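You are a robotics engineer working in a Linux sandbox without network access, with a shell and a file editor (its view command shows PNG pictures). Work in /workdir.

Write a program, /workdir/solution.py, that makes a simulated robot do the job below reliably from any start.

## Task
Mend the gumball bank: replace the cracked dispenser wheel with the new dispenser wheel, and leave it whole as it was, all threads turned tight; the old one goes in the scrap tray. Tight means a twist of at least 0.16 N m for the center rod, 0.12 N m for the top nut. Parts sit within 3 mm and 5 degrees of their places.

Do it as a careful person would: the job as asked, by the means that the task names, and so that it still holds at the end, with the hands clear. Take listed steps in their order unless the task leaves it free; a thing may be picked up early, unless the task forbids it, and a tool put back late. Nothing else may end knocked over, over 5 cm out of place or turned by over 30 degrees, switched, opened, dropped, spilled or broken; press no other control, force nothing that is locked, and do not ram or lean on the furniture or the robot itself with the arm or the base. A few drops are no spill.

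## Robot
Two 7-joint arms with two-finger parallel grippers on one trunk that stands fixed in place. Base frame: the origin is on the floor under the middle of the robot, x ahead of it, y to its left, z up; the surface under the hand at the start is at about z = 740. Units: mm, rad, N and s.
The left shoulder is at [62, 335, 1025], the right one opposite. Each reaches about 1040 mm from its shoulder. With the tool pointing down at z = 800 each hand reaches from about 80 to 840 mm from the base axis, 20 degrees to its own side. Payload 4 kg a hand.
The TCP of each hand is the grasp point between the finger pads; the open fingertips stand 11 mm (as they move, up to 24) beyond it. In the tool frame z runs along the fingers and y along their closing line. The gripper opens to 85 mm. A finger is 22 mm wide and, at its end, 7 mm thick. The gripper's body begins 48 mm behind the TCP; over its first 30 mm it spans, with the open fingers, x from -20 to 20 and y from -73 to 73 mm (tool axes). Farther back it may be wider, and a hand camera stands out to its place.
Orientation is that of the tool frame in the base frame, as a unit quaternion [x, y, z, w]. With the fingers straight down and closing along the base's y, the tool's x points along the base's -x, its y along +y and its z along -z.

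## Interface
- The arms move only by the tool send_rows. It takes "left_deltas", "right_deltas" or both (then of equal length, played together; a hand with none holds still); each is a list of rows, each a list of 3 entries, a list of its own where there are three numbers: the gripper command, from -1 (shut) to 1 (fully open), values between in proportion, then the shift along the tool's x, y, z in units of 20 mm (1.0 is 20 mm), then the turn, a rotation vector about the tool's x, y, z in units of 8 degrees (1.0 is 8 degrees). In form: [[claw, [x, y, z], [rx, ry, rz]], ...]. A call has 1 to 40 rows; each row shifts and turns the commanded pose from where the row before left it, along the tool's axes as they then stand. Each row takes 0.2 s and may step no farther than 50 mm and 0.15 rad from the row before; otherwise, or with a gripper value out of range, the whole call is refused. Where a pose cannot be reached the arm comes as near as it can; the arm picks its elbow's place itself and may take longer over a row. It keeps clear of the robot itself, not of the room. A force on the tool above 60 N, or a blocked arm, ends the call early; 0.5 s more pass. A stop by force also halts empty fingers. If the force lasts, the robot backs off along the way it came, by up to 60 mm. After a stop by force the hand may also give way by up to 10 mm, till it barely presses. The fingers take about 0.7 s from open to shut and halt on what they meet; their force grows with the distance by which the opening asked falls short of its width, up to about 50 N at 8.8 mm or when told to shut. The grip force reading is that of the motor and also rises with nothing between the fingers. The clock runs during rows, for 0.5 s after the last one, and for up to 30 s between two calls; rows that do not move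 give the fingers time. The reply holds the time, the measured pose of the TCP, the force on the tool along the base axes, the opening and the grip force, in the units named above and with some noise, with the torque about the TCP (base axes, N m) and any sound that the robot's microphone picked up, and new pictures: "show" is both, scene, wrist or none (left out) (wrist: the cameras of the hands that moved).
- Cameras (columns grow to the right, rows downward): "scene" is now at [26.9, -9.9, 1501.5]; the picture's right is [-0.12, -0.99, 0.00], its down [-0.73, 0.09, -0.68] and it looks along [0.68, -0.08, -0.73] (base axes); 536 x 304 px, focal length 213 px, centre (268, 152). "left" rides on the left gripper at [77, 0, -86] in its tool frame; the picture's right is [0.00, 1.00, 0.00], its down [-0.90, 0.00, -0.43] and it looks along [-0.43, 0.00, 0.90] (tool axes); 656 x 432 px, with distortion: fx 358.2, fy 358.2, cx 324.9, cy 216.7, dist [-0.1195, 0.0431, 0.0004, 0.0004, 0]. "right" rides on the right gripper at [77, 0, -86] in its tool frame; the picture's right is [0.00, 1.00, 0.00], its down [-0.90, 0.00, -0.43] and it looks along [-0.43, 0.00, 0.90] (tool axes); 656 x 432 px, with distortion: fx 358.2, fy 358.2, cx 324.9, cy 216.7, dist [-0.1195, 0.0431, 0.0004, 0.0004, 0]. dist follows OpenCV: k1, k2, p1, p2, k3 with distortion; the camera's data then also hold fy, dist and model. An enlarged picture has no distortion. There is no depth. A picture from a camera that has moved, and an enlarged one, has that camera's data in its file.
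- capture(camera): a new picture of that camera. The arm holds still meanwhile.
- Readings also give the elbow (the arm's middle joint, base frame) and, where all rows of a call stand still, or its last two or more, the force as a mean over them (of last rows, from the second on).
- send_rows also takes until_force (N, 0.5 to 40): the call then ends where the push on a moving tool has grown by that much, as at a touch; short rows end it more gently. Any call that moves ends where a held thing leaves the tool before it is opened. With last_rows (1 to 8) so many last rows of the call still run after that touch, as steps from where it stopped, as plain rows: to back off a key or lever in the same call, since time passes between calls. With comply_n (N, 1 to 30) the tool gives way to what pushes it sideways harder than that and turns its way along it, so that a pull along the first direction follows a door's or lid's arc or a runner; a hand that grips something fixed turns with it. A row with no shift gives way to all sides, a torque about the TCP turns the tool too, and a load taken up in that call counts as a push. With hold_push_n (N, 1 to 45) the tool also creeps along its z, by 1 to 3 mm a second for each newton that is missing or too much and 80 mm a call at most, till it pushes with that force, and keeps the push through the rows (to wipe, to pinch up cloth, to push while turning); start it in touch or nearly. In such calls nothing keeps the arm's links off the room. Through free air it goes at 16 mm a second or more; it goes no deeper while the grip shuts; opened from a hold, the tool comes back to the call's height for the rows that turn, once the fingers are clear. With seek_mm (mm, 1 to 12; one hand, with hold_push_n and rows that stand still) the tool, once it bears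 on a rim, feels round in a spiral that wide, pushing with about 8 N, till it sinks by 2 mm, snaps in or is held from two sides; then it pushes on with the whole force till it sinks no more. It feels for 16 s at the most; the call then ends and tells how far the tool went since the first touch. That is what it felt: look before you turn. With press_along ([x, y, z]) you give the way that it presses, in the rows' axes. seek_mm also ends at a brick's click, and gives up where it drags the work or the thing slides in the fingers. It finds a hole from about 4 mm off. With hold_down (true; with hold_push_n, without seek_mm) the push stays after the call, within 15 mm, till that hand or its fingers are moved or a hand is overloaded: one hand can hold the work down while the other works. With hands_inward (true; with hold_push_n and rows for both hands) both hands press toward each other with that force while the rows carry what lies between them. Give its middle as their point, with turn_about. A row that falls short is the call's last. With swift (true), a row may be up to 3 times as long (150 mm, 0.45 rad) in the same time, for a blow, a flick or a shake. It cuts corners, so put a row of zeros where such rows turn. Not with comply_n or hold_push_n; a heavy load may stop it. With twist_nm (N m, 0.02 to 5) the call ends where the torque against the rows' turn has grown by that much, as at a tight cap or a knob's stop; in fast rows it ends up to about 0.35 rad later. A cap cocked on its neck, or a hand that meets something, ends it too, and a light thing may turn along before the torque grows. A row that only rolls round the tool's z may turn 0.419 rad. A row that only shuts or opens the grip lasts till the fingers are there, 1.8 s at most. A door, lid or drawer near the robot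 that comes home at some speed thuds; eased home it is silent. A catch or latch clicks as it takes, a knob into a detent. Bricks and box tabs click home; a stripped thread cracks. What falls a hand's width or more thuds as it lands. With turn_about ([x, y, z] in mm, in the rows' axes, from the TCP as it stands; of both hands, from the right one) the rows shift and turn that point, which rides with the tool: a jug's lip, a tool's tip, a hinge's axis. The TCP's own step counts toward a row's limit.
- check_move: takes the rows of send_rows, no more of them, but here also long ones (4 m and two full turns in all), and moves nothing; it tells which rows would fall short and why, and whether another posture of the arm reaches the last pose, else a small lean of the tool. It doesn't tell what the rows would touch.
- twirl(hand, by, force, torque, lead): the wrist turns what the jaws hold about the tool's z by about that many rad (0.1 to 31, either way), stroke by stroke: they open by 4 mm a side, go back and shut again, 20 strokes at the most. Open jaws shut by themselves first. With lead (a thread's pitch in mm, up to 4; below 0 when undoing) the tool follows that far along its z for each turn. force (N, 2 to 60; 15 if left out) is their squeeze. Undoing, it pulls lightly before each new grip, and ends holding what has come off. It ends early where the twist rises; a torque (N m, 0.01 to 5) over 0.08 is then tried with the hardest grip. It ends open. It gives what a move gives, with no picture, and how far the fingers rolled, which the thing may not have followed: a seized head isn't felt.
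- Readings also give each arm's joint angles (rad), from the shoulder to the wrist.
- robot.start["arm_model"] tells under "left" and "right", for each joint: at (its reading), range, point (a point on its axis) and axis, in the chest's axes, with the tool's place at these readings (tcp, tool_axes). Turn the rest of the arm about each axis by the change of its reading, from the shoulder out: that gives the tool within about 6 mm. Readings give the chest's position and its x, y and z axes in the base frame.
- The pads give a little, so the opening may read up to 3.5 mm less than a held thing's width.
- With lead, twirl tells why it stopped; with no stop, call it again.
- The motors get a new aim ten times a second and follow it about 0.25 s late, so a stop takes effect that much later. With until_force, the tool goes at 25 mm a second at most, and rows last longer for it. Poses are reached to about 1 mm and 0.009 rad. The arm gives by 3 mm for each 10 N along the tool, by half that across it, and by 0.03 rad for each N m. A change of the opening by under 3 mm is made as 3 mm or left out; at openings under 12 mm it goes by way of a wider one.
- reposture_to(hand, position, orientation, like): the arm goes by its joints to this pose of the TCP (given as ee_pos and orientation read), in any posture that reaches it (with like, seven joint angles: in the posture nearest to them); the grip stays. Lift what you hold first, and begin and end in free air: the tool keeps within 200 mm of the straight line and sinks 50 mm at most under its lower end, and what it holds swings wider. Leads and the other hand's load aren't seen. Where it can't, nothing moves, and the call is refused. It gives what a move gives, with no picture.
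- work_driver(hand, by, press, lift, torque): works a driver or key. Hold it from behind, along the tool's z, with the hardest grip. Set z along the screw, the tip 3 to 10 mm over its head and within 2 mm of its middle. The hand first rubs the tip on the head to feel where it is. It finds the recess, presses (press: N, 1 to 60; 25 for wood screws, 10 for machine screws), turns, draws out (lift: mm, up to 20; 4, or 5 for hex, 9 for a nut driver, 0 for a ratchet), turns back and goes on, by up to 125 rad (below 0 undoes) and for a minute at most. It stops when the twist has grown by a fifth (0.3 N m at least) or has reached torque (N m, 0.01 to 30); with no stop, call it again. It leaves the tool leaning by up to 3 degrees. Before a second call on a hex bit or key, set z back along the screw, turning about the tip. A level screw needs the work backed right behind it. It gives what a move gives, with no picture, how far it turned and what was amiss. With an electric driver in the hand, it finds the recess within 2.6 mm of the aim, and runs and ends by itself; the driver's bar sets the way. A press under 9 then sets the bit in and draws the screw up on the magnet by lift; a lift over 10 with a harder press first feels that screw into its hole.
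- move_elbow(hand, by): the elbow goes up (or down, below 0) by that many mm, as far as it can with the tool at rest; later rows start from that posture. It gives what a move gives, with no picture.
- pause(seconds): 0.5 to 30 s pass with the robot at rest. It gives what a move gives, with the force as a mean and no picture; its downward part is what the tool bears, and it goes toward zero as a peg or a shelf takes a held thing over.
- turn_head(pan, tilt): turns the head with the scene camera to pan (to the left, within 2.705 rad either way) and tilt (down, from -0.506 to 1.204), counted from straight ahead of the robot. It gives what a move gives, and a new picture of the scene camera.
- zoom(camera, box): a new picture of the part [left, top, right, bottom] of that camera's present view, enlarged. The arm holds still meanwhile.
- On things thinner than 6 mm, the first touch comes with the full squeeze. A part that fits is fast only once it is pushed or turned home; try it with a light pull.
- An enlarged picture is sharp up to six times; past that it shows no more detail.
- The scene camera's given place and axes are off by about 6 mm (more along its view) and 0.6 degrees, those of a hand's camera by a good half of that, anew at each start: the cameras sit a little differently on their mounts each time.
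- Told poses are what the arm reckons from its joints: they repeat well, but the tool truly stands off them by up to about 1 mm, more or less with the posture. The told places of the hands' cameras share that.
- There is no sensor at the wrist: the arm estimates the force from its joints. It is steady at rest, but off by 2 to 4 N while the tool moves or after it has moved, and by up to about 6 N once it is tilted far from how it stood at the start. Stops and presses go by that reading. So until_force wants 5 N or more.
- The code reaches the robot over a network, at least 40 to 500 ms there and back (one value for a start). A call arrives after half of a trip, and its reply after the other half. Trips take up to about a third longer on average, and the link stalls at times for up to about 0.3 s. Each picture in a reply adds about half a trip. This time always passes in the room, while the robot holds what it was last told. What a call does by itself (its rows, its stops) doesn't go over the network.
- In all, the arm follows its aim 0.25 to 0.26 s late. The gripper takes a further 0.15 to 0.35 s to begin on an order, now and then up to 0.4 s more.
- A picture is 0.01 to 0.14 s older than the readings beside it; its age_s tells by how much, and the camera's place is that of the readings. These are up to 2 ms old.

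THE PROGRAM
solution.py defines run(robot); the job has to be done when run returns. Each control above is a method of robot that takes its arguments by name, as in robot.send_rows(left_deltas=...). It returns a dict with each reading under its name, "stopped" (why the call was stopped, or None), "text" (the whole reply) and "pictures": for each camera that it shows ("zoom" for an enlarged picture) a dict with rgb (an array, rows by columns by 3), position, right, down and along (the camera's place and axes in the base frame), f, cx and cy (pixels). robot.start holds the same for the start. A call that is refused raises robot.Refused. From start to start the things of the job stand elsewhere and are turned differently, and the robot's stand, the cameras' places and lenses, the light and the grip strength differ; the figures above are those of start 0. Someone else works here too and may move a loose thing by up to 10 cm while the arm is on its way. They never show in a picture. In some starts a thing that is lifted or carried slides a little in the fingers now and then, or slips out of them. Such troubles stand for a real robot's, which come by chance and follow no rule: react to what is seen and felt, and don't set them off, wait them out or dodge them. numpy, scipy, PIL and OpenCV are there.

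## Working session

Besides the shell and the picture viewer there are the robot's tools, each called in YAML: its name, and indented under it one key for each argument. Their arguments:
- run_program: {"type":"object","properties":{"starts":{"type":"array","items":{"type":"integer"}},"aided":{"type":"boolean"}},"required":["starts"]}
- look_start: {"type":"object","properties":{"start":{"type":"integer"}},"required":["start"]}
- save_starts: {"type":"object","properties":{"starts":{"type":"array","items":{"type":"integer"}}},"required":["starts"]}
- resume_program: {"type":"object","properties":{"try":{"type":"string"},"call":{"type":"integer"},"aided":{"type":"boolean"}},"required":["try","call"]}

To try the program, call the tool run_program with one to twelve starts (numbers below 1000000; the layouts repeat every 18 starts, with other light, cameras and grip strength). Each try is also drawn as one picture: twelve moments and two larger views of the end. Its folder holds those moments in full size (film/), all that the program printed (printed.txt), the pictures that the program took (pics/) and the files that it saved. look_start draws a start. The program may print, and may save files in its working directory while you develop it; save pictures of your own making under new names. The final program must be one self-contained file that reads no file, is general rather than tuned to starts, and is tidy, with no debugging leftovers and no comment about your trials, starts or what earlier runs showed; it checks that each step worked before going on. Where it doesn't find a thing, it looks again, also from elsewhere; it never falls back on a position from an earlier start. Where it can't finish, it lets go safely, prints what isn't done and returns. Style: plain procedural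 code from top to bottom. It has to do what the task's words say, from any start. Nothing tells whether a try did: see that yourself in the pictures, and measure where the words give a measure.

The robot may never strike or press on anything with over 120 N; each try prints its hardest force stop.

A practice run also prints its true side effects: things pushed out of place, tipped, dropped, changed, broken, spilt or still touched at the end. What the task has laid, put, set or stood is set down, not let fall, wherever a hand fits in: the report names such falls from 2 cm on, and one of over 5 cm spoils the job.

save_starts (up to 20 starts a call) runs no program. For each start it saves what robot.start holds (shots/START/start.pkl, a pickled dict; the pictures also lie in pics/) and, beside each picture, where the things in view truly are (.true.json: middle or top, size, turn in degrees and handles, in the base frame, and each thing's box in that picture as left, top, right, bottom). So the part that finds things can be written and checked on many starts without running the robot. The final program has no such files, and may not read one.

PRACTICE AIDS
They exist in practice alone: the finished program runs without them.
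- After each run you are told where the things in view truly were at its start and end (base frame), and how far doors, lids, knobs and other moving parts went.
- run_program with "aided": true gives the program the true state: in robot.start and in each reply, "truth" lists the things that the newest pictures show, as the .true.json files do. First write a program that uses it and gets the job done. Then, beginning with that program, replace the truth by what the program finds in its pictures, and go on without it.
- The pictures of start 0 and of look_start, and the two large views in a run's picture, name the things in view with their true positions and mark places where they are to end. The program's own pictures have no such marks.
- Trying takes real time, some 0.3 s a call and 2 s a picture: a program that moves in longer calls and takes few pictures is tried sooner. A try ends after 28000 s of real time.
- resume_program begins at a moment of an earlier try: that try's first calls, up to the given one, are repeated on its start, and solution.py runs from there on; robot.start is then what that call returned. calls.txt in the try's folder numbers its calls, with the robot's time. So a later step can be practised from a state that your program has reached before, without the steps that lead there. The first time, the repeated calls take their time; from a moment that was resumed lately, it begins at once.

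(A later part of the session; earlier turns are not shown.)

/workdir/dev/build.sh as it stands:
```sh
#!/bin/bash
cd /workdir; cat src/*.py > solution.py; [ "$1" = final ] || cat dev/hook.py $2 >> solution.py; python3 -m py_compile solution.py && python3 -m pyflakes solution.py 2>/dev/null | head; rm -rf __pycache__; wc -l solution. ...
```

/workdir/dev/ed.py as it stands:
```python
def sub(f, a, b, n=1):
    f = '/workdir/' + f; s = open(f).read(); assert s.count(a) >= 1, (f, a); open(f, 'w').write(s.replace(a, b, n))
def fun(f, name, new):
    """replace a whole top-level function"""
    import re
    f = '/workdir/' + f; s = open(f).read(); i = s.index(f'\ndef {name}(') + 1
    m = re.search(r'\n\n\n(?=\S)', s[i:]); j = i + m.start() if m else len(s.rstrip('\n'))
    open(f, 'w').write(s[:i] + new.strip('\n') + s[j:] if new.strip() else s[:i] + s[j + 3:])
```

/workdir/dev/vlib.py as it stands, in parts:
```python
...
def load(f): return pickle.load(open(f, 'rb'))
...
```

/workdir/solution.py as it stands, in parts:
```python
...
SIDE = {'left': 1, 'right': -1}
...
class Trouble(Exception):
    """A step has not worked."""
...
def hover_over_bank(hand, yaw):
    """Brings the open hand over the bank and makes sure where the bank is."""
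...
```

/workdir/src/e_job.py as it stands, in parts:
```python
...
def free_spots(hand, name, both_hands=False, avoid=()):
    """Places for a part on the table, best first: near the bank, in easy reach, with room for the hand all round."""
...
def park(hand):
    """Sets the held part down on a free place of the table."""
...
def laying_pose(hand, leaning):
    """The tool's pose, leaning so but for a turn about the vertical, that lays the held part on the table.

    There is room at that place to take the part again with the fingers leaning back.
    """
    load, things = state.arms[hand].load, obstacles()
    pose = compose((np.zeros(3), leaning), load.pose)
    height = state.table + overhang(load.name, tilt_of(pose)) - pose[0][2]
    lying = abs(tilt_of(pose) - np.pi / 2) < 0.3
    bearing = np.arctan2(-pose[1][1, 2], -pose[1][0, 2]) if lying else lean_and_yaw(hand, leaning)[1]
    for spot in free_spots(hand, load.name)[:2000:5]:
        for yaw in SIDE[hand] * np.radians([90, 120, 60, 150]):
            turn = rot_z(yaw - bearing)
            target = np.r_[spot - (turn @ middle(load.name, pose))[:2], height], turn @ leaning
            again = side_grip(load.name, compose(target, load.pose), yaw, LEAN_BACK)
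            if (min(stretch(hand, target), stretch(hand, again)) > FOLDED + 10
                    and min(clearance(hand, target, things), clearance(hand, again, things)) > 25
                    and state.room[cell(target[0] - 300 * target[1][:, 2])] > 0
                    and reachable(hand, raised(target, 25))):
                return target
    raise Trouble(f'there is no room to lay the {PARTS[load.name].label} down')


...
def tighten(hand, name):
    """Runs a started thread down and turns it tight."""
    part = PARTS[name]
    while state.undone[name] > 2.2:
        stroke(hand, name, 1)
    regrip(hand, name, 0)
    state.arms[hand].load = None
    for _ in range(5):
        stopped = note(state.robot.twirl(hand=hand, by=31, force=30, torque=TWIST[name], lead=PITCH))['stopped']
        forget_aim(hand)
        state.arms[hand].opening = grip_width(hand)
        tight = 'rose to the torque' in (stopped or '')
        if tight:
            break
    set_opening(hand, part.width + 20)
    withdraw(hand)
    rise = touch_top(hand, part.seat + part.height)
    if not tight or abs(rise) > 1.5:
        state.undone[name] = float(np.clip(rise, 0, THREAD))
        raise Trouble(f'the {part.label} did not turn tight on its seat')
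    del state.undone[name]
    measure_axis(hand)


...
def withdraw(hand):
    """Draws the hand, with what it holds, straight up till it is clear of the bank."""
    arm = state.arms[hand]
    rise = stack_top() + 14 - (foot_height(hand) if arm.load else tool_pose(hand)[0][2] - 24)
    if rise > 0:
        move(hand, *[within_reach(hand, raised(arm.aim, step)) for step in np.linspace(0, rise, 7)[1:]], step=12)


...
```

```bash
cd /workdir; grep -h "leant on\|blocked" runs/030*/log.txt | cut -c1-250; grep -h "ELBOW" runs/030*/log.txt | awk '{print $6}' | tr -d '],' | sort -n | head -8 | tr '\n' ' '; grep -hc RAISED runs/030*/log.txt | tr '\n' ' '; echo; echo == 1 cone; grep -n "DROP cone" -A22 runs/030_start1/log.txt | grep -v "refine\|ELBOW\|RAISED\|likely" | cut -c1-190; echo == 1 globe;  grep -n "DROP globe" -A20 runs/030_start1/log.txt | grep -v "ELBOW\|RAISED\|likely" | cut -c1-190;  echo == 4 cone; grep -n "DROP cone" -A24 runs/030_start4/log.txt | grep -v "ELBOW\|RAISED\|likely" | cut -c1-190
```

```text
983.0 985.1 994.0 994.0 1002.9 1002.9 1007.0 1028.9 3 1 5 0 6 5 1 4 
== 1 cone
374: 561  999.2 DROP cone lean 75 h 141 near False T[519.0, -487.0, 747.0] y123.0 t180 z740.0
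375- 561  999.2 > recover right
376- 562 1000.9   > find_lost right
377- 562 1000.9     > search_table right cone
379- 567 1005.6       recognise cone [362.31, -261.35, 739.9] -> None  T[519.0, -487.0, 747.0] y123.0 t180 z740.0 pic 123
380- 568 1005.6       recognise cone [514.13, -494.17, 739.9] -> <516.9,-487.3,754.5 y0.0 t0.2,0.4v> tilt 180 T[519.0, -487.0, 747.0] y123.0 t180 z740.0 pic 124
381- 568 1005.6       > look_down_on right cone <516.9,-487.3,754.5 y0.0 t0.2,0.4v>
382- 570 1011.5         recognise cone [516.87, -487.4, 747.02] -> <517.8,-486.3,755.2 y59.6 t-0.1,1.4v> tilt 179 T[519.0, -487.0, 747.0] y123.0 t180 z740.0 pic 125
383- 570 1011.5       < look_down_on <517.8,-486.3,755.2 y59.6 t-0.1,1.4v>
384- 570 1011.5 > pick_up right cone
385- 572 1013.9   choose_grip right cone <517.8,-486.3,755.2 y59.6 t-0.1,1.4v> -> (<517.8,-480.1,769.3 y-90.0 t0.0,36.9v> True)
387- 575 1016.7   fit cone True T[519.0, -487.0, 747.0] y123.0 t180 z740.0
388- 577 1019.5   feel False <518.7,-480.1,768.8 y-89.9 t0.0,36.9v>  [-1.7, -3.2, 2.3]
389- 578 1021.5   close_on right cone <518.7,-486.4,755.4 y59.6 t0.2,0.1v> -> None
390- 580 1024.2   > lay_down right True
391- 581 1024.2     load cone True <3.5,-1.0,15.2 y149.8 t36.7,0.7v> T[519.0, -455.0, 785.0] y123.0 t179 z778.0 q [0.96, 0.96, 0.41] pic 127
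392- 581 1024.2     ! laying_pose Trouble there is no room to lay the baffle cone down
393- 581 1024.2     ! lay_down Trouble there is no room to lay the baffle cone down
394- 581 1024.2   ! pick_up Trouble there is no room to lay the baffle cone down
395- 581 1024.2 > recover right
396- 581 1024.2   > lay_down right False
== 1 globe
216: 338  590.7 DROP globe lean 0 h 20 near False T[392.0, 71.0, 791.0] y-90.0 t0 z740.0
217- 338  590.7 > recover right
218- 339  592.0   > find_lost right
219- 339  592.0     > search_table right globe
221- 342  593.9       recognise globe [538.18, -167.77, 790.9] -> <540.9,-190.3,739.5 y-0.0 t-2.7,4.0> tilt 5 T[392.0, 71.0, 791.0] y-90.0 t0 z740.0 pic 72
222- 342  593.9       > look_down_on right globe <540.9,-190.3,739.5 y-0.0 t-2.7,4.0>
223- 344  599.9         recognise globe [538.54, -186.67, 790.31] -> <564.7,-191.2,737.3 y-0.0 t-0.6,0.4> tilt 1 T[392.0, 71.0, 791.0] y-90.0 t0 z740.0 pic 73
224- 344  599.9       < look_down_on <564.7,-191.2,737.3 y-0.0 t-0.6,0.4>
225- 344  599.9 > pick_up right globe
226- 344  599.9   choose_grip right globe <564.7,-191.2,739.9 y-0.0 t0.0,-0.0> -> (<564.7,-191.2,851.4 y-90.0 t-0.0,-0.0v> False)
227- 346  602.9   refine globe <571.4,-186.7,739.8 y-0.0 t0.0,-0.0> q=0.41 from <570.7,-186.2,739.9 y-0.0 t0.0,-0.0> pic 74
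228- 346  602.9   fit globe True T[392.0, 71.0, 791.0] y-90.0 t0 z740.0
229- 346  602.9   choose_grip right globe <571.4,-186.7,739.9 y-0.0 t0.0,-0.0> -> (<571.4,-186.7,851.4 y-90.0 t-0.0,-0.0v> False)
230- 348  604.2   refine globe <577.3,-184.4,739.7 y-0.0 t-0.0,-0.0> q=0.56 from <577.4,-183.7,739.9 y-0.0 t0.0,-0.0> pic 75
231- 348  604.2   fit globe True T[392.0, 71.0, 791.0] y-90.0 t0 z740.0
232- 348  604.2   choose_grip right globe <577.3,-184.4,739.9 y-0.0 t0.0,-0.0> -> (<577.3,-184.4,851.4 y-90.0 t-0.0,-0.0v> False)
233- 350  605.7   refine globe <580.1,-182.6,739.7 y-0.0 t0.0,-0.0> q=0.53 from <580.3,-182.4,739.9 y-0.0 t0.0,-0.0> pic 76
234- 350  605.7   fit globe True T[392.0, 71.0, 791.0] y-90.0 t0 z740.0
235- 352  608.6   feel False <580.4,-181.8,851.0 y-90.0 t0.1,-0.1v>  [-0.6, -3.2, 1.6]
236- 354  611.2   ! close_on Trouble the fingers did not close on the clear globe
== 4 cone
346: 496  943.0 DROP cone lean 75 h 130 near False T[517.0, 299.0, 747.0] y-79.0 t0 z740.0
347- 496  943.0 > recover right
348- 497  944.6   > find_lost right
349- 497  944.6     > search_table right cone
351- 502  950.6       recognise cone [556.32, -164.21, 739.8] -> None  T[517.0, 299.0, 747.0] y-79.0 t0 z740.0 pic 105
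352- 503  950.6       recognise cone [852.35, -71.02, 739.8] -> None  T[517.0, 299.0, 747.0] y-79.0 t0 z740.0 pic 106
353- 504  950.6       recognise cone [585.24, -316.9, 739.8] -> None  T[517.0, 299.0, 747.0] y-79.0 t0 z740.0 pic 107
354- 505  950.6       recognise cone [574.0, -60.46, 747.3] -> None  T[517.0, 299.0, 747.0] y-79.0 t0 z740.0 pic 108
355- 506  950.6       recognise cone [574.0, -87.94, 747.3] -> None  T[517.0, 299.0, 747.0] y-79.0 t0 z740.0 pic 109
356- 507  950.6       recognise cone [458.59, 109.91, 747.3] -> None  T[517.0, 299.0, 747.0] y-79.0 t0 z740.0 pic 110
358- 510  960.1       recognise cone [517.41, 238.54, 739.8] -> None  T[517.0, 299.0, 747.0] y-79.0 t0 z740.0 pic 112
359- 511  960.1       recognise cone [513.81, 303.18, 747.3] -> <515.6,302.2,740.5 y-60.0 t0.1,-0.3> tilt 0 T[517.0, 299.0, 747.0] y-79.0 t0 z740.0 pic 113
360- 511  960.1       > look_down_on right cone <515.6,302.2,740.5 y-60.0 t0.1,-0.3>
361- 513  965.8         recognise cone [515.61, 302.19, 747.96] -> <516.3,300.8,740.2 y-0.0 t0.1,-0.3> tilt 0 T[517.0, 299.0, 747.0] y-79.0 t0 z740.0 pic 114
362- 513  965.8       < look_down_on <516.3,300.8,740.2 y-0.0 t0.1,-0.3>
363- 513  965.8 > pick_up right cone
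364- 513  965.8   choose_grip right cone <516.3,300.8,739.8 y-0.0 t0.0,-0.0> -> (<509.0,301.6,770.4 y-62.7 t-19.2,-0.6v> False)
365- 515  969.0   refine cone <516.5,300.4,739.8 y-0.0 t0.0,-0.0> q=0.92 from <516.3,300.8,739.8 y-0.0 t0.0,-0.0> pic 115
366- 515  969.0   fit cone True T[517.0, 299.0, 747.0] y-79.0 t0 z740.0
367- 517  971.9   feel False <509.1,301.1,771.1 y-62.9 t-19.2,-0.7v>  [-1.0, -0.2, 1.0]
368- 519  975.4   ! close_on Trouble the fingers did not close on the baffle cone
369- 519  975.4   ! pick_up Trouble the fingers did not close on the baffle cone
370- 519  975.4 > recover right
```

```bash
cd /workdir; grep -l "> search_bank" runs/*/log.txt; ls -d runs/*/ | wc -l; python3 - <<'E'
exec(open('dev/ed.py').read())
sub('src/e_job.py', '''    for spot in free_spots(hand, load.name)[:2000:5]:
        for yaw in SIDE[hand] * np.radians([90, 120, 60, 150]):
''', '''    for spot in free_spots(hand, load.name)[:6000:7]:
        for yaw in SIDE[hand] * np.radians([90, 120, 60, 150, 30, 180]):
''')
sub('src/e_job.py', '''        withdraw(hand)
    raise Trouble(f'the {part.label} does not go onto its seat')
''', '''        withdraw(hand)
    park(hand)
    hover_over_bank(hand, SIDE[hand] * np.pi / 2)
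    raise Trouble(f'the {part.label} did not go onto its seat')
''')
E
awk 'length>120{print FILENAME": "FNR}' src/*.py; dev/build.sh final; python3 - <<'E'
import re,ast
s=open('/workdir/solution.py').read(); t=ast.parse(s)
names=[n.name for n in t.body if isinstance(n,(ast.FunctionDef,ast.ClassDef))]+[x.id for n in t.body if isinstance(n,ast.Assign) for tg in n.targets for x in ast.walk(tg) if isinstance(x,ast.Name)]
print([n for n in names if len(re.findall(r'\b'+n+r'\b',s))<2])
E
grep -h "Trouble" runs/0{1[4-9],2[0-2]}*/printed.txt | cut -c1-90 | sort | uniq -c | sort -rn | head -20
```

```text
runs/017_start13/log.txt
112
1688 solution.py
['run']
     13 Trouble: the right arm cannot reach [ 470. -522.  790.].
     13 Trouble: no free place was found for the cracked wheel.
      9 Trouble: the fingers met something on their way down.
      5 Trouble: the domed lid slipped out of the fingers.
      4 Trouble: the clear globe does not go onto its seat.
      3     raise Trouble(f'the {PARTS[state.dropped].label} slipped out of the fingers')
      2 Trouble: the top nut slipped out of the fingers.
      2 Trouble: the cracked wheel slipped out of the fingers.
      2 Trouble: the cracked wheel could not be set down in the tray.
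      2 <run_path>.Trouble: the cracked wheel slipped out of the fingers
      2     raise Trouble(f'the {PARTS[name].label} slipped out of the fingers')
      1 Trouble: the right hand met something on its way down.
      1 Trouble: the right arm was stopped: stopped in row 34 (right hand): the arm was blocked (u
      1 Trouble: the right arm cannot reach [ 625. -152.  928.].
      1 Trouble: the right arm cannot reach [ 285. -443. 1120.].
      1 Trouble: the new wheel slipped out of the fingers.
      1 Trouble: the domed lid does not go onto its seat.
      1 Trouble: the bank could not be measured.
      1 <run_path>.Trouble: the stirrer star slipped out of the fingers
      1 <run_path>.Trouble: the right arm cannot reach [ 624.   -0. 1005.]
```

run_program:
  starts: [100,101,102,103,104,105,106,107,108,109,110,111]

```text
start 100: the program ran to its end; ended at 1062 s after 437 calls; force stops 0; side effects: none; picture: runs/031_start100/film.png
truly, at the start (base frame, mm): new dispenser wheel middle [539.0, -210.0, 750.0], turned -24.0 degrees; baffle cone middle [575.0, 50.0, 849.0], turned -90.0 degrees; stirrer star middle [575.0, 50.0, 863.0], turned -90.0 degrees; clear globe middle [575.0, 50.0, 884.0], turned -90.0 degrees; neck collar middle [575.0, 50.0, 937.0], turned -90.0 degrees; domed lid middle [575.0, 50.0, 949.0], turned -90.0 degrees; center rod middle [575.0, 50.0, 918.0], turned -90.0 degrees; top nut middle [575.0, 50.0, 967.0], turned -90.0 degrees; cracked dispenser wheel middle [575.0, 50.0, 832.0], turned -90.0 degrees; scrap top [745.0, 306.0, 744.0], turned -123.0 degrees
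truly, at the end (base frame, mm): new dispenser wheel middle [575.0, 50.0, 832.0], turned 31.0 degrees; baffle cone middle [575.0, 49.0, 849.0], turned -113.0 degrees; clear globe middle [575.0, 50.0, 884.0], turned -90.0 degrees; neck collar middle [575.0, 51.0, 937.0], turned -90.0 degrees; domed lid middle [575.0, 49.0, 949.0], turned -90.0 degrees; top nut middle [575.0, 50.0, 967.0], turned 18.0 degrees; cracked dispenser wheel middle [745.0, 306.0, 754.0], turned -29.0 degrees; scrap top [745.0, 306.0, 744.0], turned -123.0 degrees
Trouble: the cracked wheel slipped out of the fingers.
The bank is mended.

start 101: the program ran to its end; ended at 1166 s after 427 calls; force stops 0; side effects: none; picture: runs/031_start101/film.png
truly, at the start (base frame, mm): new dispenser wheel middle [575.0, -306.0, 750.0], turned 138.0 degrees; baffle cone middle [625.0, -150.0, 849.0], turned -90.0 degrees; stirrer star middle [625.0, -150.0, 863.0], turned -90.0 degrees; clear globe middle [625.0, -150.0, 884.0], turned -90.0 degrees; neck collar middle [625.0, -150.0, 937.0], turned -90.0 degrees; domed lid middle [625.0, -150.0, 949.0], turned -90.0 degrees; center rod middle [625.0, -150.0, 918.0], turned -90.0 degrees; top nut middle [625.0, -150.0, 967.0], turned -90.0 degrees; cracked dispenser wheel middle [625.0, -150.0, 832.0], turned -90.0 degrees; scrap top [575.0, 116.0, 744.0], turned -89.0 degrees; scrap tray middle [575.0, 116.0, 755.0], turned -89.0 degrees; gumball bank stand middle [624.0, -150.0, 810.0], turned -90.0 degrees
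truly, at the end (base frame, mm): new dispenser wheel middle [625.0, -151.0, 832.0], turned -90.0 degrees; baffle cone middle [625.0, -151.0, 849.0], turned -88.0 degrees; stirrer star middle [625.0, -150.0, 863.0], turned 0.0 degrees; clear globe middle [625.0, -152.0, 884.0], turned -90.0 degrees; neck collar middle [625.0, -151.0, 937.0], turned -90.0 degrees; domed lid middle [625.0, -151.0, 949.0], turned -90.0 degrees; center rod middle [625.0, -150.0, 919.0], turned 100.0 degrees; top nut middle [625.0, -150.0, 967.0], turned -10.0 degrees; cracked dispenser wheel middle [575.0, 110.0, 754.0], turned -60.0 degrees; scrap top [575.0, 116.0, 744.0], turned -89.0 degrees
The bank is mended.

start 102: the program ran to its end; ended at 1161 s after 423 calls; force stops 0; side effects: none; picture: runs/031_start102/film.png
truly, at the start (base frame, mm): new dispenser wheel middle [490.0, -190.0, 750.0], turned 87.0 degrees; baffle cone middle [575.0, -50.0, 849.0], turned -90.0 degrees; stirrer star middle [575.0, -50.0, 863.0], turned -90.0 degrees; clear globe middle [575.0, -50.0, 884.0], turned -90.0 degrees; neck collar middle [575.0, -50.0, 937.0], turned -90.0 degrees; domed lid middle [575.0, -50.0, 949.0], turned -90.0 degrees; center rod middle [575.0, -50.0, 918.0], turned -90.0 degrees; top nut middle [575.0, -50.0, 967.0], turned -90.0 degrees; cracked dispenser wheel middle [575.0, -50.0, 832.0], turned -90.0 degrees; scrap top [565.0, 189.0, 744.0], turned -102.0 degrees
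truly, at the end (base frame, mm): new dispenser wheel middle [575.0, -50.0, 832.0], turned -90.0 degrees; baffle cone middle [575.0, -50.0, 849.0], turned -90.0 degrees; clear globe middle [575.0, -50.0, 884.0], turned -90.0 degrees; neck collar middle [574.0, -49.0, 937.0], turned 180.0 degrees; domed lid middle [574.0, -50.0, 949.0], turned -90.0 degrees; top nut middle [575.0, -50.0, 967.0], turned 59.0 degrees; cracked dispenser wheel middle [564.0, 191.0, 754.0], turned -151.0 degrees; scrap top [565.0, 189.0, 744.0], turned -102.0 degrees
The bank is mended.

start 103: the program ran to its end; ended at 1099 s after 451 calls; force stops 0; side effects: none; picture: runs/031_start103/film.png
truly, at the start (base frame, mm): new dispenser wheel middle [674.0, -294.0, 750.0], turned -7.0 degrees; baffle cone middle [575.0, -50.0, 849.0], turned -90.0 degrees; stirrer star middle [575.0, -50.0, 863.0], turned -90.0 degrees; clear globe middle [575.0, -50.0, 884.0], turned -90.0 degrees; neck collar middle [575.0, -50.0, 937.0], turned -90.0 degrees; domed lid middle [575.0, -50.0, 949.0], turned -90.0 degrees; center rod middle [575.0, -50.0, 918.0], turned -90.0 degrees; top nut middle [575.0, -50.0, 967.0], turned -90.0 degrees; cracked dispenser wheel middle [575.0, -50.0, 832.0], turned -90.0 degrees; scrap top [704.0, 318.0, 744.0], turned -114.0 degrees; gumball bank stand middle [574.0, -50.0, 810.0], turned -90.0 degrees
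truly, at the end (base frame, mm): new dispenser wheel middle [576.0, -50.0, 832.0], turned 30.0 degrees; baffle cone middle [575.0, -50.0, 849.0], turned -90.0 degrees; clear globe middle [576.0, -50.0, 884.0], turned -90.0 degrees; neck collar middle [576.0, -49.0, 937.0], turned -90.0 degrees; domed lid middle [576.0, -50.0, 949.0], turned -90.0 degrees; center rod middle [575.0, -50.0, 919.0], turned 97.0 degrees; top nut middle [575.0, -50.0, 967.0], turned 29.0 degrees; cracked dispenser wheel middle [705.0, 319.0, 754.0], turned -66.0 degrees; scrap top [704.0, 318.0, 744.0], turned -114.0 degrees
Trouble: the domed lid slipped out of the fingers.
The bank is mended.

start 104: the program ran to its end; ended at 1078 s after 424 calls; force stops 0; side effects: none; picture: runs/031_start104/film.png
truly, at the start (base frame, mm): new dispenser wheel middle [428.0, -93.0, 750.0], turned 87.0 degrees; baffle cone middle [625.0, 0.0, 849.0], turned -90.0 degrees; stirrer star middle [625.0, 0.0, 863.0], turned -90.0 degrees; clear globe middle [625.0, 0.0, 884.0], turned -90.0 degrees; neck collar middle [625.0, 0.0, 937.0], turned -90.0 degrees; domed lid middle [625.0, 0.0, 949.0], turned -90.0 degrees; top nut middle [625.0, 0.0, 967.0], turned -90.0 degrees; cracked dispenser wheel middle [625.0, 0.0, 832.0], turned -90.0 degrees; scrap top [546.0, 240.0, 744.0], turned -72.0 degrees; scrap tray middle [546.0, 240.0, 755.0], turned -72.0 degrees; gumball bank stand middle [624.0, 0.0, 810.0], turned -90.0 degrees
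truly, at the end (base frame, mm): new dispenser wheel middle [625.0, 0.0, 832.0], turned 30.0 degrees; baffle cone middle [626.0, 0.0, 849.0], turned 0.0 degrees; clear globe middle [625.0, 0.0, 884.0], turned -90.0 degrees; neck collar middle [625.0, 1.0, 937.0], turned -60.0 degrees; domed lid middle [625.0, 0.0, 949.0], turned -90.0 degrees; center rod middle [625.0, 0.0, 919.0], turned 97.0 degrees; top nut middle [625.0, 0.0, 967.0], turned 29.0 degrees; cracked dispenser wheel middle [546.0, 240.0, 754.0], turned 116.0 degrees; scrap top [546.0, 240.0, 744.0], turned -73.0 degrees
The bank is mended.

start 105: the program ran to its end; ended at 1119 s after 452 calls; force stops 0; side effects: none; picture: runs/031_start105/film.png
truly, at the start (base frame, mm): new dispenser wheel middle [532.0, -303.0, 750.0], turned 113.0 degrees; baffle cone middle [575.0, -100.0, 849.0], turned -90.0 degrees; stirrer star middle [575.0, -100.0, 863.0], turned -90.0 degrees; clear globe middle [575.0, -100.0, 884.0], turned -90.0 degrees; neck collar middle [575.0, -100.0, 937.0], turned -90.0 degrees; domed lid middle [575.0, -100.0, 949.0], turned -90.0 degrees; center rod middle [575.0, -100.0, 918.0], turned -90.0 degrees; top nut middle [575.0, -100.0, 967.0], turned -90.0 degrees; cracked dispenser wheel middle [575.0, -100.0, 832.0], turned -90.0 degrees; scrap top [552.0, 178.0, 744.0], turned -111.0 degrees; gumball bank stand middle [574.0, -100.0, 810.0], turned -90.0 degrees
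truly, at the end (base frame, mm): new dispenser wheel middle [575.0, -100.0, 832.0], turned 30.0 degrees; baffle cone middle [575.0, -101.0, 849.0], turned -61.0 degrees; clear globe middle [575.0, -101.0, 884.0], turned -90.0 degrees; neck collar middle [575.0, -100.0, 937.0], turned -90.0 degrees; domed lid middle [575.0, -100.0, 949.0], turned -144.0 degrees; center rod middle [575.0, -100.0, 919.0], turned 101.0 degrees; top nut middle [575.0, -100.0, 967.0], turned 59.0 degrees; cracked dispenser wheel middle [551.0, 176.0, 754.0], turned -61.0 degrees; scrap top [552.0, 178.0, 744.0], turned -111.0 degrees
Trouble: the domed lid slipped out of the fingers.
Trouble: the domed lid slipped out of the fingers.
The bank is mended.

start 106: the program ran to its end; ended at 1014 s after 424 calls; force stops 0; side effects: none; picture: runs/031_start106/film.png
truly, at the start (base frame, mm): new dispenser wheel middle [645.0, -224.0, 750.0], turned 34.0 degrees; baffle cone middle [575.0, -50.0, 849.0], turned -90.0 degrees; stirrer star middle [575.0, -50.0, 863.0], turned -90.0 degrees; clear globe middle [575.0, -50.0, 884.0], turned -90.0 degrees; neck collar middle [575.0, -50.0, 937.0], turned -90.0 degrees; domed lid middle [575.0, -50.0, 949.0], turned -90.0 degrees; center rod middle [575.0, -50.0, 918.0], turned -90.0 degrees; top nut middle [575.0, -50.0, 967.0], turned -90.0 degrees; cracked dispenser wheel middle [575.0, -50.0, 832.0], turned -90.0 degrees; scrap top [598.0, 221.0, 744.0], turned -124.0 degrees; gumball bank stand middle [574.0, -50.0, 810.0], turned -90.0 degrees
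truly, at the end (base frame, mm): new dispenser wheel middle [576.0, -51.0, 832.0], turned -91.0 degrees; baffle cone middle [575.0, -51.0, 849.0], turned -90.0 degrees; clear globe middle [575.0, -51.0, 884.0], turned -89.0 degrees; neck collar middle [576.0, -52.0, 937.0], turned -90.0 degrees; domed lid middle [575.0, -51.0, 949.0], turned -90.0 degrees; center rod middle [575.0, -50.0, 919.0], turned 100.0 degrees; top nut middle [575.0, -50.0, 967.0], turned 35.0 degrees; cracked dispenser wheel middle [596.0, 225.0, 754.0], turned -151.0 degrees; scrap top [598.0, 221.0, 744.0], turned -124.0 degrees
The bank is mended.

start 107: the program ran to its end; ended at 1074 s after 441 calls; force stops 0; side effects: none; picture: runs/031_start107/film.png
truly, at the start (base frame, mm): new dispenser wheel middle [577.0, -185.0, 750.0], turned -14.0 degrees; baffle cone middle [625.0, 0.0, 849.0], turned -90.0 degrees; stirrer star middle [625.0, 0.0, 863.0], turned -90.0 degrees; clear globe middle [625.0, 0.0, 884.0], turned -90.0 degrees; neck collar middle [625.0, 0.0, 937.0], turned -90.0 degrees; domed lid middle [625.0, 0.0, 949.0], turned -90.0 degrees; center rod middle [625.0, 0.0, 918.0], turned -90.0 degrees; top nut middle [625.0, 0.0, 967.0], turned -90.0 degrees; cracked dispenser wheel middle [625.0, 0.0, 832.0], turned -90.0 degrees; scrap top [727.0, 231.0, 744.0], turned -115.0 degrees
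truly, at the end (base frame, mm): new dispenser wheel middle [626.0, 0.0, 832.0], turned 30.0 degrees; baffle cone middle [625.0, -1.0, 849.0], turned -90.0 degrees; clear globe middle [626.0, -1.0, 884.0], turned -91.0 degrees; neck collar middle [626.0, -1.0, 937.0], turned -120.0 degrees; domed lid middle [625.0, -1.0, 949.0], turned -90.0 degrees; center rod middle [625.0, -1.0, 919.0], turned -5.0 degrees; top nut middle [625.0, 0.0, 967.0], turned 60.0 degrees; cracked dispenser wheel middle [727.0, 232.0, 754.0], turned -66.0 degrees; scrap top [727.0, 231.0, 744.0], turned -115.0 degrees
Trouble: the domed lid slipped out of the fingers.
The bank is mended.

start 108: the program ran to its end; ended at 1038 s after 431 calls; force stops 0; side effects: none; picture: runs/031_start108/film.png
truly, at the start (base frame, mm): new dispenser wheel middle [608.0, -255.0, 750.0], turned -27.0 degrees; baffle cone middle [625.0, -100.0, 849.0], turned -90.0 degrees; stirrer star middle [625.0, -100.0, 863.0], turned -90.0 degrees; clear globe middle [625.0, -100.0, 884.0], turned -90.0 degrees; neck collar middle [625.0, -100.0, 937.0], turned -90.0 degrees; domed lid middle [625.0, -100.0, 949.0], turned -90.0 degrees; center rod middle [625.0, -100.0, 918.0], turned -90.0 degrees; top nut middle [625.0, -100.0, 967.0], turned -90.0 degrees; cracked dispenser wheel middle [625.0, -100.0, 832.0], turned -90.0 degrees; scrap top [745.0, 245.0, 744.0], turned -84.0 degrees
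truly, at the end (base frame, mm): new dispenser wheel middle [625.0, -100.0, 832.0], turned 30.0 degrees; baffle cone middle [625.0, -100.0, 849.0], turned -119.0 degrees; clear globe middle [626.0, -100.0, 884.0], turned -90.0 degrees; neck collar middle [626.0, -99.0, 937.0], turned -120.0 degrees; domed lid middle [625.0, -100.0, 949.0], turned -90.0 degrees; center rod middle [625.0, -100.0, 919.0], turned 100.0 degrees; top nut middle [625.0, -100.0, 967.0], turned 39.0 degrees; cracked dispenser wheel middle [746.0, 247.0, 754.0], turned -151.0 degrees; scrap top [745.0, 245.0, 744.0], turned -84.0 degrees
The bank is mended.

start 109: the program ran to its end; ended at 1097 s after 431 calls; force stops 0; side effects: none; picture: runs/031_start109/film.png
truly, at the start (base frame, mm): new dispenser wheel middle [586.0, -240.0, 750.0], turned -37.0 degrees; baffle cone middle [575.0, 0.0, 849.0], turned -90.0 degrees; stirrer star middle [575.0, 0.0, 863.0], turned -90.0 degrees; clear globe middle [575.0, 0.0, 884.0], turned -90.0 degrees; neck collar middle [575.0, 0.0, 937.0], turned -90.0 degrees; domed lid middle [575.0, 0.0, 949.0], turned -90.0 degrees; center rod middle [575.0, 0.0, 918.0], turned -90.0 degrees; top nut middle [575.0, 0.0, 967.0], turned -90.0 degrees; cracked dispenser wheel middle [575.0, 0.0, 832.0], turned -90.0 degrees; scrap top [539.0, 226.0, 744.0], turned -119.0 degrees
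truly, at the end (base frame, mm): new dispenser wheel middle [575.0, 0.0, 832.0], turned 30.0 degrees; baffle cone middle [575.0, 0.0, 849.0], turned -119.0 degrees; stirrer star middle [574.0, 0.0, 863.0], turned -90.0 degrees; clear globe middle [575.0, 0.0, 884.0], turned -90.0 degrees; neck collar middle [574.0, 0.0, 937.0], turned -156.0 degrees; domed lid middle [574.0, 0.0, 949.0], turned -90.0 degrees; center rod middle [575.0, 0.0, 919.0], turned 94.0 degrees; top nut middle [575.0, 0.0, 967.0], turned 19.0 degrees; cracked dispenser wheel middle [540.0, 228.0, 754.0], turned -61.0 degrees; scrap top [539.0, 226.0, 744.0], turned -119.0 degrees
The bank is mended.

start 110: the program ran to its end; ended at 1061 s after 429 calls; force stops 0; side effects: none; picture: runs/031_start110/film.png
truly, at the start (base frame, mm): new dispenser wheel middle [657.0, -210.0, 750.0], turned 171.0 degrees; baffle cone middle [625.0, 0.0, 849.0], turned -90.0 degrees; stirrer star middle [625.0, 0.0, 863.0], turned -90.0 degrees; clear globe middle [625.0, 0.0, 884.0], turned -90.0 degrees; neck collar middle [625.0, 0.0, 937.0], turned -90.0 degrees; domed lid middle [625.0, 0.0, 949.0], turned -90.0 degrees; center rod middle [625.0, 0.0, 918.0], turned -90.0 degrees; top nut middle [625.0, 0.0, 967.0], turned -90.0 degrees; cracked dispenser wheel middle [625.0, 0.0, 832.0], turned -90.0 degrees; scrap top [800.0, 286.0, 744.0], turned -101.0 degrees
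truly, at the end (base frame, mm): new dispenser wheel middle [625.0, 0.0, 832.0], turned 150.0 degrees; baffle cone middle [626.0, -1.0, 849.0], turned -91.0 degrees; clear globe middle [625.0, -1.0, 884.0], turned -90.0 degrees; neck collar middle [626.0, 0.0, 937.0], turned -150.0 degrees; domed lid middle [626.0, -1.0, 949.0], turned -90.0 degrees; center rod middle [625.0, 0.0, 919.0], turned -5.0 degrees; top nut middle [625.0, 0.0, 967.0], turned 30.0 degrees; cracked dispenser wheel middle [800.0, 285.0, 754.0], turned -62.0 degrees; scrap top [800.0, 286.0, 744.0], turned -101.0 degrees
The bank is mended.

start 111: the program ran to its end; ended at 1241 s after 460 calls; force stops 0; side effects: none; picture: runs/031_start111/film.png
truly, at the start (base frame, mm): new dispenser wheel middle [480.0, -461.0, 750.0], turned -133.0 degrees; baffle cone middle [575.0, -150.0, 849.0], turned -90.0 degrees; stirrer star middle [575.0, -150.0, 863.0], turned -90.0 degrees; clear globe middle [575.0, -150.0, 884.0], turned -90.0 degrees; neck collar middle [575.0, -150.0, 937.0], turned -90.0 degrees; domed lid middle [575.0, -150.0, 949.0], turned -90.0 degrees; center rod middle [575.0, -150.0, 918.0], turned -90.0 degrees; top nut middle [575.0, -150.0, 967.0], turned -90.0 degrees; cracked dispenser wheel middle [575.0, -150.0, 832.0], turned -90.0 degrees; scrap top [614.0, 245.0, 744.0], turned -125.0 degrees; gumball bank stand middle [574.0, -150.0, 810.0], turned -90.0 degrees; scrap tray middle [614.0, 245.0, 755.0], turned -125.0 degrees
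truly, at the end (base frame, mm): new dispenser wheel middle [576.0, -150.0, 832.0], turned -90.0 degrees; baffle cone middle [575.0, -150.0, 849.0], turned -90.0 degrees; clear globe middle [576.0, -150.0, 884.0], turned -89.0 degrees; neck collar middle [576.0, -149.0, 937.0], turned -60.0 degrees; domed lid middle [576.0, -151.0, 949.0], turned -90.0 degrees; top nut middle [575.0, -150.0, 967.0], turned 15.0 degrees; cracked dispenser wheel middle [615.0, 247.0, 754.0], turned -30.0 degrees; scrap top [614.0, 245.0, 744.0], turned -125.0 degrees
Trouble: the clear globe did not go onto its seat.
The bank is mended.
```

View /workdir/runs/031_start111/film.png

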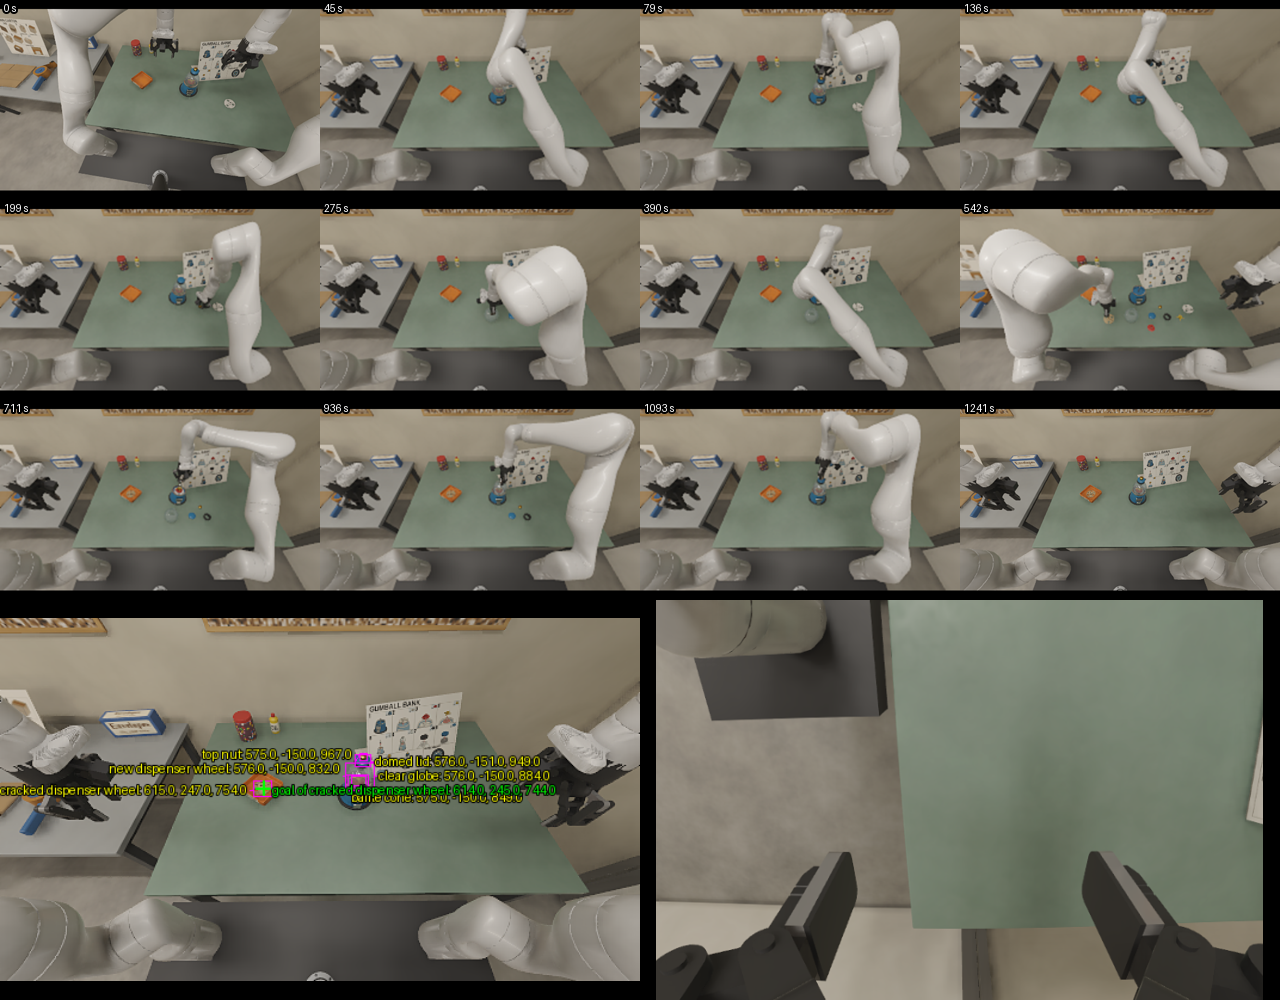

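```bash
cd /workdir; cp solution.py dev/final_031.py; dev/build.sh; grep -n "globe" runs/0{1[4-9],2[0-2]}*/log.txt | grep "does not go" | cut -c1-120 | head -5
```

```text
1764 solution.py
runs/014_start2/log.txt:308: 348  853.0   ! fit_in Trouble the clear globe does not go onto its seat
runs/014_start5/log.txt:321: 358  975.1   ! fit_in Trouble the clear globe does not go onto its seat
runs/014_start5/log.txt:352: 387 1075.3   ! fit_in Trouble the clear globe does not go onto its seat
runs/014_start7/log.txt:310: 346  941.0   ! fit_in Trouble the clear globe does not go onto its seat
```

run_program:
  starts: [111]
  aided: true

```text
start 111: the program ran to its end; ended at 1117 s after 432 calls; force stops 0; side effects: none; picture: runs/032_start111/film.png
truly, at the start (base frame, mm): new dispenser wheel middle [480.0, -461.0, 750.0], turned -133.0 degrees; baffle cone middle [575.0, -150.0, 849.0], turned -90.0 degrees; stirrer star middle [575.0, -150.0, 863.0], turned -90.0 degrees; clear globe middle [575.0, -150.0, 884.0], turned -90.0 degrees; neck collar middle [575.0, -150.0, 937.0], turned -90.0 degrees; domed lid middle [575.0, -150.0, 949.0], turned -90.0 degrees; center rod middle [575.0, -150.0, 918.0], turned -90.0 degrees; top nut middle [575.0, -150.0, 967.0], turned -90.0 degrees; cracked dispenser wheel middle [575.0, -150.0, 832.0], turned -90.0 degrees; scrap top [614.0, 245.0, 744.0], turned -125.0 degrees; gumball bank stand middle [574.0, -150.0, 810.0], turned -90.0 degrees; scrap tray middle [614.0, 245.0, 755.0], turned -125.0 degrees
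truly, at the end (base frame, mm): new dispenser wheel middle [576.0, -150.0, 832.0], turned -90.0 degrees; baffle cone middle [576.0, -150.0, 849.0], turned -91.0 degrees; clear globe middle [576.0, -150.0, 884.0], turned -90.0 degrees; neck collar middle [575.0, -150.0, 937.0], turned -60.0 degrees; domed lid middle [576.0, -150.0, 949.0], turned -90.0 degrees; top nut middle [575.0, -150.0, 967.0], turned 26.0 degrees; cracked dispenser wheel middle [616.0, 247.0, 754.0], turned -29.0 degrees; scrap top [614.0, 245.0, 744.0], turned -125.0 degrees
The bank is mended.
```

```bash
cd /workdir; awk '$2>880 && $2<1030' runs/031_start111/calls.txt | awk '{printf "%s:%s:%s ", $1,$2,substr($4,1,4)}'; echo; grep -n "globe" runs/032_start111/log.txt | tail -14 | cut -c1-200; grep -h "load globe" runs/022*/log.txt runs/032*/log.txt | cut -c15-170 | awk 'NR%3==0' | head -14
```

```text
350:884.6:send 351:902.0:send 352:905.5:send 353:907.0:send 354:907.3:zoom 355:909.1:send 356:918.1:send 357:935.6:send 358:940.2:send 359:944.3:send 360:944.6:zoom 361:946.2:send 362:948.1:send 363:949.5:send 364:951.0:send 365:951.3:zoom 366:954.8:send 367:955.1:zoom 368:957.6:send 369:958.7:send 370:961.9:send 371:962.3:zoom 372:963.8:send 373:965.8:send 374:968.0:send 375:969.4:send 376:969.8:zoom 377:974.0:send 378:974.3:zoom 379:976.1:send 380:985.3:send 381:986.9:send 382:989.2:send 383:989.6:zoom 384:990.3:zoom 385:992.0:send 386:996.0:send 387:996.4:zoom 388:997.9:send 389:999.9:send 390:1002.0:send 391:1003.5:send 392:1003.8:zoom 393:1008.3:send 394:1008.6:zoom 395:1010.5:send 396:1014.1:send 397:1015.6:send 398:1017.8:send 399:1018.1:zoom 400:1018.7:zoom 401:1020.0:send 402:1023.5:send 403:1023.8:zoom 404:1025.3:send 405:1027.3:send 406:1029.5:send 
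86: 116  280.4     refine globe <391.2,-79.2,739.5 y-0.3 t-0.0,-0.0> q=0.92 from <391.6,-79.0,739.1 y-0.3 t0.0,-0.0> pic 25
87: 116  280.4     fit globe True T[391.0, -80.0, 791.0] y-90.0 t0 z740.0
256: 334  835.5 > fit_in right globe
257: 334  835.5   > pick_up right globe
258: 335  837.5     choose_grip right globe <391.2,-79.2,739.1 y-0.3 t0.0,-0.0> -> (<391.2,-79.2,850.6 y-90.0 t-0.0,-0.0v> False)
259: 337  840.8     refine globe <391.3,-79.1,739.7 y-0.3 t-0.0,-0.1> q=0.90 from <391.2,-79.2,739.1 y-0.3 t0.0,-0.0> pic 75
260: 337  840.8     fit globe True T[391.0, -80.0, 791.0] y-90.0 t0 z740.0
262: 340  846.9     close_on right globe <391.3,-79.1,739.1 y-0.3 t0.0,-0.0> -> None
264: 342  848.3     load globe True <0.7,0.0,109.5 y89.7 t0.2,0.3> T[392.0, -81.0, 805.0] y-90.0 t0 z754.0 q [0.95, 0.81, 0.79] pic 76
265: 344  852.8     load globe True <0.3,-0.1,109.0 y89.7 t0.0,0.2> T[576.0, -152.0, 1030.0] y-90.0 t0 z979.0 q [0.88, 0.89, 0.73] pic 77
267: 349  867.8   refine globe <576.3,-149.6,832.5 y0.0 t-0.1,-0.1> q=0.80 from <576.7,-149.5,832.1 y0.0 t0.0,0.0> pic 78
268: 349  867.8   fit globe True T[576.0, -150.0, 884.0] y-90.0 t0 z833.0
269: 350  867.8   refine globe <576.3,-149.7,832.6 y0.0 t-0.1,-0.1> q=0.80 from <576.7,-149.5,832.1 y0.0 t0.0,0.0> pic 79
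270: 350  867.8   fit globe True T[576.0, -150.0, 884.0] y-90.0 t0 z833.0
  load globe True <-0.2,0.5,113.1 y90.2 t-0.4,-0.1> T[625.0, -151.0, 1028.0] y-90.0 t0 z977.0 q [0.91, 0.91, 0.79] pic 76
  load globe True <0.3,0.7,109.4 y90.2 t0.1,-0.1> T[621.0, -4.0, 1030.0] y-90.0 t5 z974.0 q [0.94, 0.83, 0.78] pic 79
  load globe True <-0.4,0.7,110.1 y90.0 t-0.4,0.1> T[575.0, -2.0, 1030.0] y-90.0 t0 z979.0 q [0.86, 0.73, 0.76] pic 76
  load globe True <-0.1,0.9,110.2 y89.8 t-0.2,0.0> T[622.0, -3.0, 1030.0] y-89.0 t5 z973.0 q [0.91, 0.85, 0.75] pic 77
  load globe True <0.2,0.6,110.1 y90.4 t-0.4,0.0> T[575.0, -102.0, 1030.0] y-89.0 t0 z979.0 q [0.92, 0.92, 0.79] pic 80
  load globe True <0.0,0.5,110.2 y90.2 t-0.0,-0.1> T[621.0, -4.0, 1031.0] y-90.0 t6 z973.0 q [0.92, 0.92, 0.76] pic 76
  load globe True <0.7,0.0,109.7 y90.2 t-0.2,-0.3> T[575.0, -51.0, 1030.0] y-90.0 t0 z979.0 q [0.88, 0.77, 0.74] pic 76
  load globe True <-0.6,0.9,109.6 y90.0 t-0.2,-0.5> T[624.0, -52.0, 1030.0] y-90.0 t3 z976.0 q [0.93, 0.84, 0.76] pic 81
  load globe True <0.1,-1.2,110.5 y90.3 t-0.1,0.2> T[625.0, -102.0, 1031.0] y-90.0 t0 z979.0 q [0.93, 0.84, 0.77] pic 76
  load globe True <0.7,0.3,110.5 y89.9 t-0.1,0.1> T[574.0, 47.0, 1030.0] y-90.0 t3 z975.0 q [0.93, 0.82, 0.79] pic 77
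  load globe True <-0.2,1.1,109.8 y89.7 t0.1,0.1> T[626.0, -151.0, 1030.0] y-90.0 t0 z978.0 q [0.94, 0.91, 0.72] pic 77
  load globe True <-0.2,-0.1,110.5 y89.9 t0.1,-0.0> T[575.0, -52.0, 1031.0] y-90.0 t0 z979.0 q [0.93, 0.77, 0.74] pic 77
  load globe True <0.3,-0.1,109.0 y89.7 t0.0,0.2> T[576.0, -152.0, 1030.0] y-90.0 t0 z979.0 q [0.88, 0.89, 0.73] pic 77
```

```bash
cd /workdir; awk '$1>=332 && $1<=372' runs/031_start111/calls.txt | awk '{printf "%s:%s:%s ", $1,$2,substr($4,1,4)}'; echo; sed -n 264,267p runs/032_start111/log.txt | cut -c1-200; grep -h -A4 "load globe" runs/022*/log.txt | grep "feel\|CALL" | cut -c1-200 | awk 'NR%2==0'; ls runs/031_start111/pics | grep png | tr '\n' ' ' | tail -c 520
```

```text
332:840.5:send 333:847.0:send 334:848.8:send 335:852.1:send 336:853.4:send 337:855.6:send 338:856.0:zoom 339:858.0:send 340:861.2:send 341:861.6:zoom 342:863.1:send 343:865.1:send 344:867.3:send 345:868.8:send 346:869.1:zoom 347:873.4:send 348:873.7:zoom 349:875.5:send 350:884.6:send 351:902.0:send 352:905.5:send 353:907.0:send 354:907.3:zoom 355:909.1:send 356:918.1:send 357:935.6:send 358:940.2:send 359:944.3:send 360:944.6:zoom 361:946.2:send 362:948.1:send 363:949.5:send 364:951.0:send 365:951.3:zoom 366:954.8:send 367:955.1:zoom 368:957.6:send 369:958.7:send 370:961.9:send 371:962.3:zoom 372:963.8:send 
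 342  848.3     load globe True <0.7,0.0,109.5 y89.7 t0.2,0.3> T[392.0, -81.0, 805.0] y-90.0 t0 z754.0 q [0.95, 0.81, 0.79] pic 76
 344  852.8     load globe True <0.3,-0.1,109.0 y89.7 t0.0,0.2> T[576.0, -152.0, 1030.0] y-90.0 t0 z979.0 q [0.88, 0.89, 0.73] pic 77
 346  864.1     feel True <575.6,-149.1,943.6 y-90.2 t-0.2,0.1v> foot 834.6 [-0.4, -1.4, 1.3]
 349  867.8   refine globe <576.3,-149.6,832.5 y0.0 t-0.1,-0.1> q=0.80 from <576.7,-149.5,832.1 y0.0 t0.0,0.0> pic 78
 343  849.3     feel True <624.1,-150.0,947.4 y-90.0 t0.1,-0.2v> foot 834.3 [0.1, 0.9, 0.7]
 348  793.6     feel True <624.9,-0.6,944.2 y-90.0 t0.1,-0.1v> foot 834.8 [-1.9, -2.6, 0.3]
 348  771.8     feel True <575.5,0.4,944.8 y-90.3 t-0.1,-0.4v> foot 834.7 [-0.3, -1.4, -0.4]
 346  819.9     feel True <625.8,-0.4,944.2 y-90.1 t0.2,-0.3v> foot 834.0 [-0.3, 0.5, -0.2]
 352  792.8     feel True <575.4,-100.4,944.0 y-90.2 t0.1,-0.1v> foot 833.9 [-1.7, 1.8, -0.8]
 344  930.2     feel True <624.7,-0.5,944.8 y-90.0 t0.2,0.1v> foot 834.6 [-0.8, 1.7, 1.3]
 343  841.7     feel True <574.7,-50.7,943.6 y-90.2 t0.2,-0.0v> foot 833.9 [0.7, 0.6, -0.2]
 353  843.2     feel True <624.2,-50.2,943.9 y-89.8 t0.1,-0.2v> foot 834.3 [0.2, -1.2, 0.9]
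 344  862.7     feel True <625.3,-99.7,944.5 y-90.4 t-0.0,-0.2v> foot 834.0 [0.6, 0.3, 2.0]
 346  801.6     feel True <575.3,47.4,944.7 y-90.0 t-0.0,-0.0v> foot 834.2 [0.9, -0.2, 0.6]
 346  779.9     feel True <625.1,-148.4,944.3 y-89.8 t0.1,0.1v> foot 834.5 [-0.6, 1.1, 3.3]
 350  796.7     feel True <574.0,-50.7,944.2 y-90.0 t-0.0,0.2v> foot 833.7 [0.6, -1.2, 1.2]
313_zoom.png 319_zoom.png 321_zoom.png 326_zoom.png 327_zoom.png 330_zoom.png 336_zoom.png 338_zoom.png 343_zoom.png 344_zoom.png 347_zoom.png 352_zoom.png 355_zoom.png 388_zoom.png 391_zoom.png 396_zoom.png 398_zoom.png 405_zoom.png 412_zoom.png 417_zoom.png 419_zoom.png 423_zoom.png 428_zoom.png 430_zoom.png 436_zoom.png 437_zoom.png 440_zoom.png 445_zoom.png 447_zoom.png 452_zoom.png 453_zoom.png 456_zoom.png 461_zoom.png 463_zoom.png 469_zoom.png 470_zoom.png 473_zoom.png 478_zoom.png 480_zoom.png 515_zoom.png 
```

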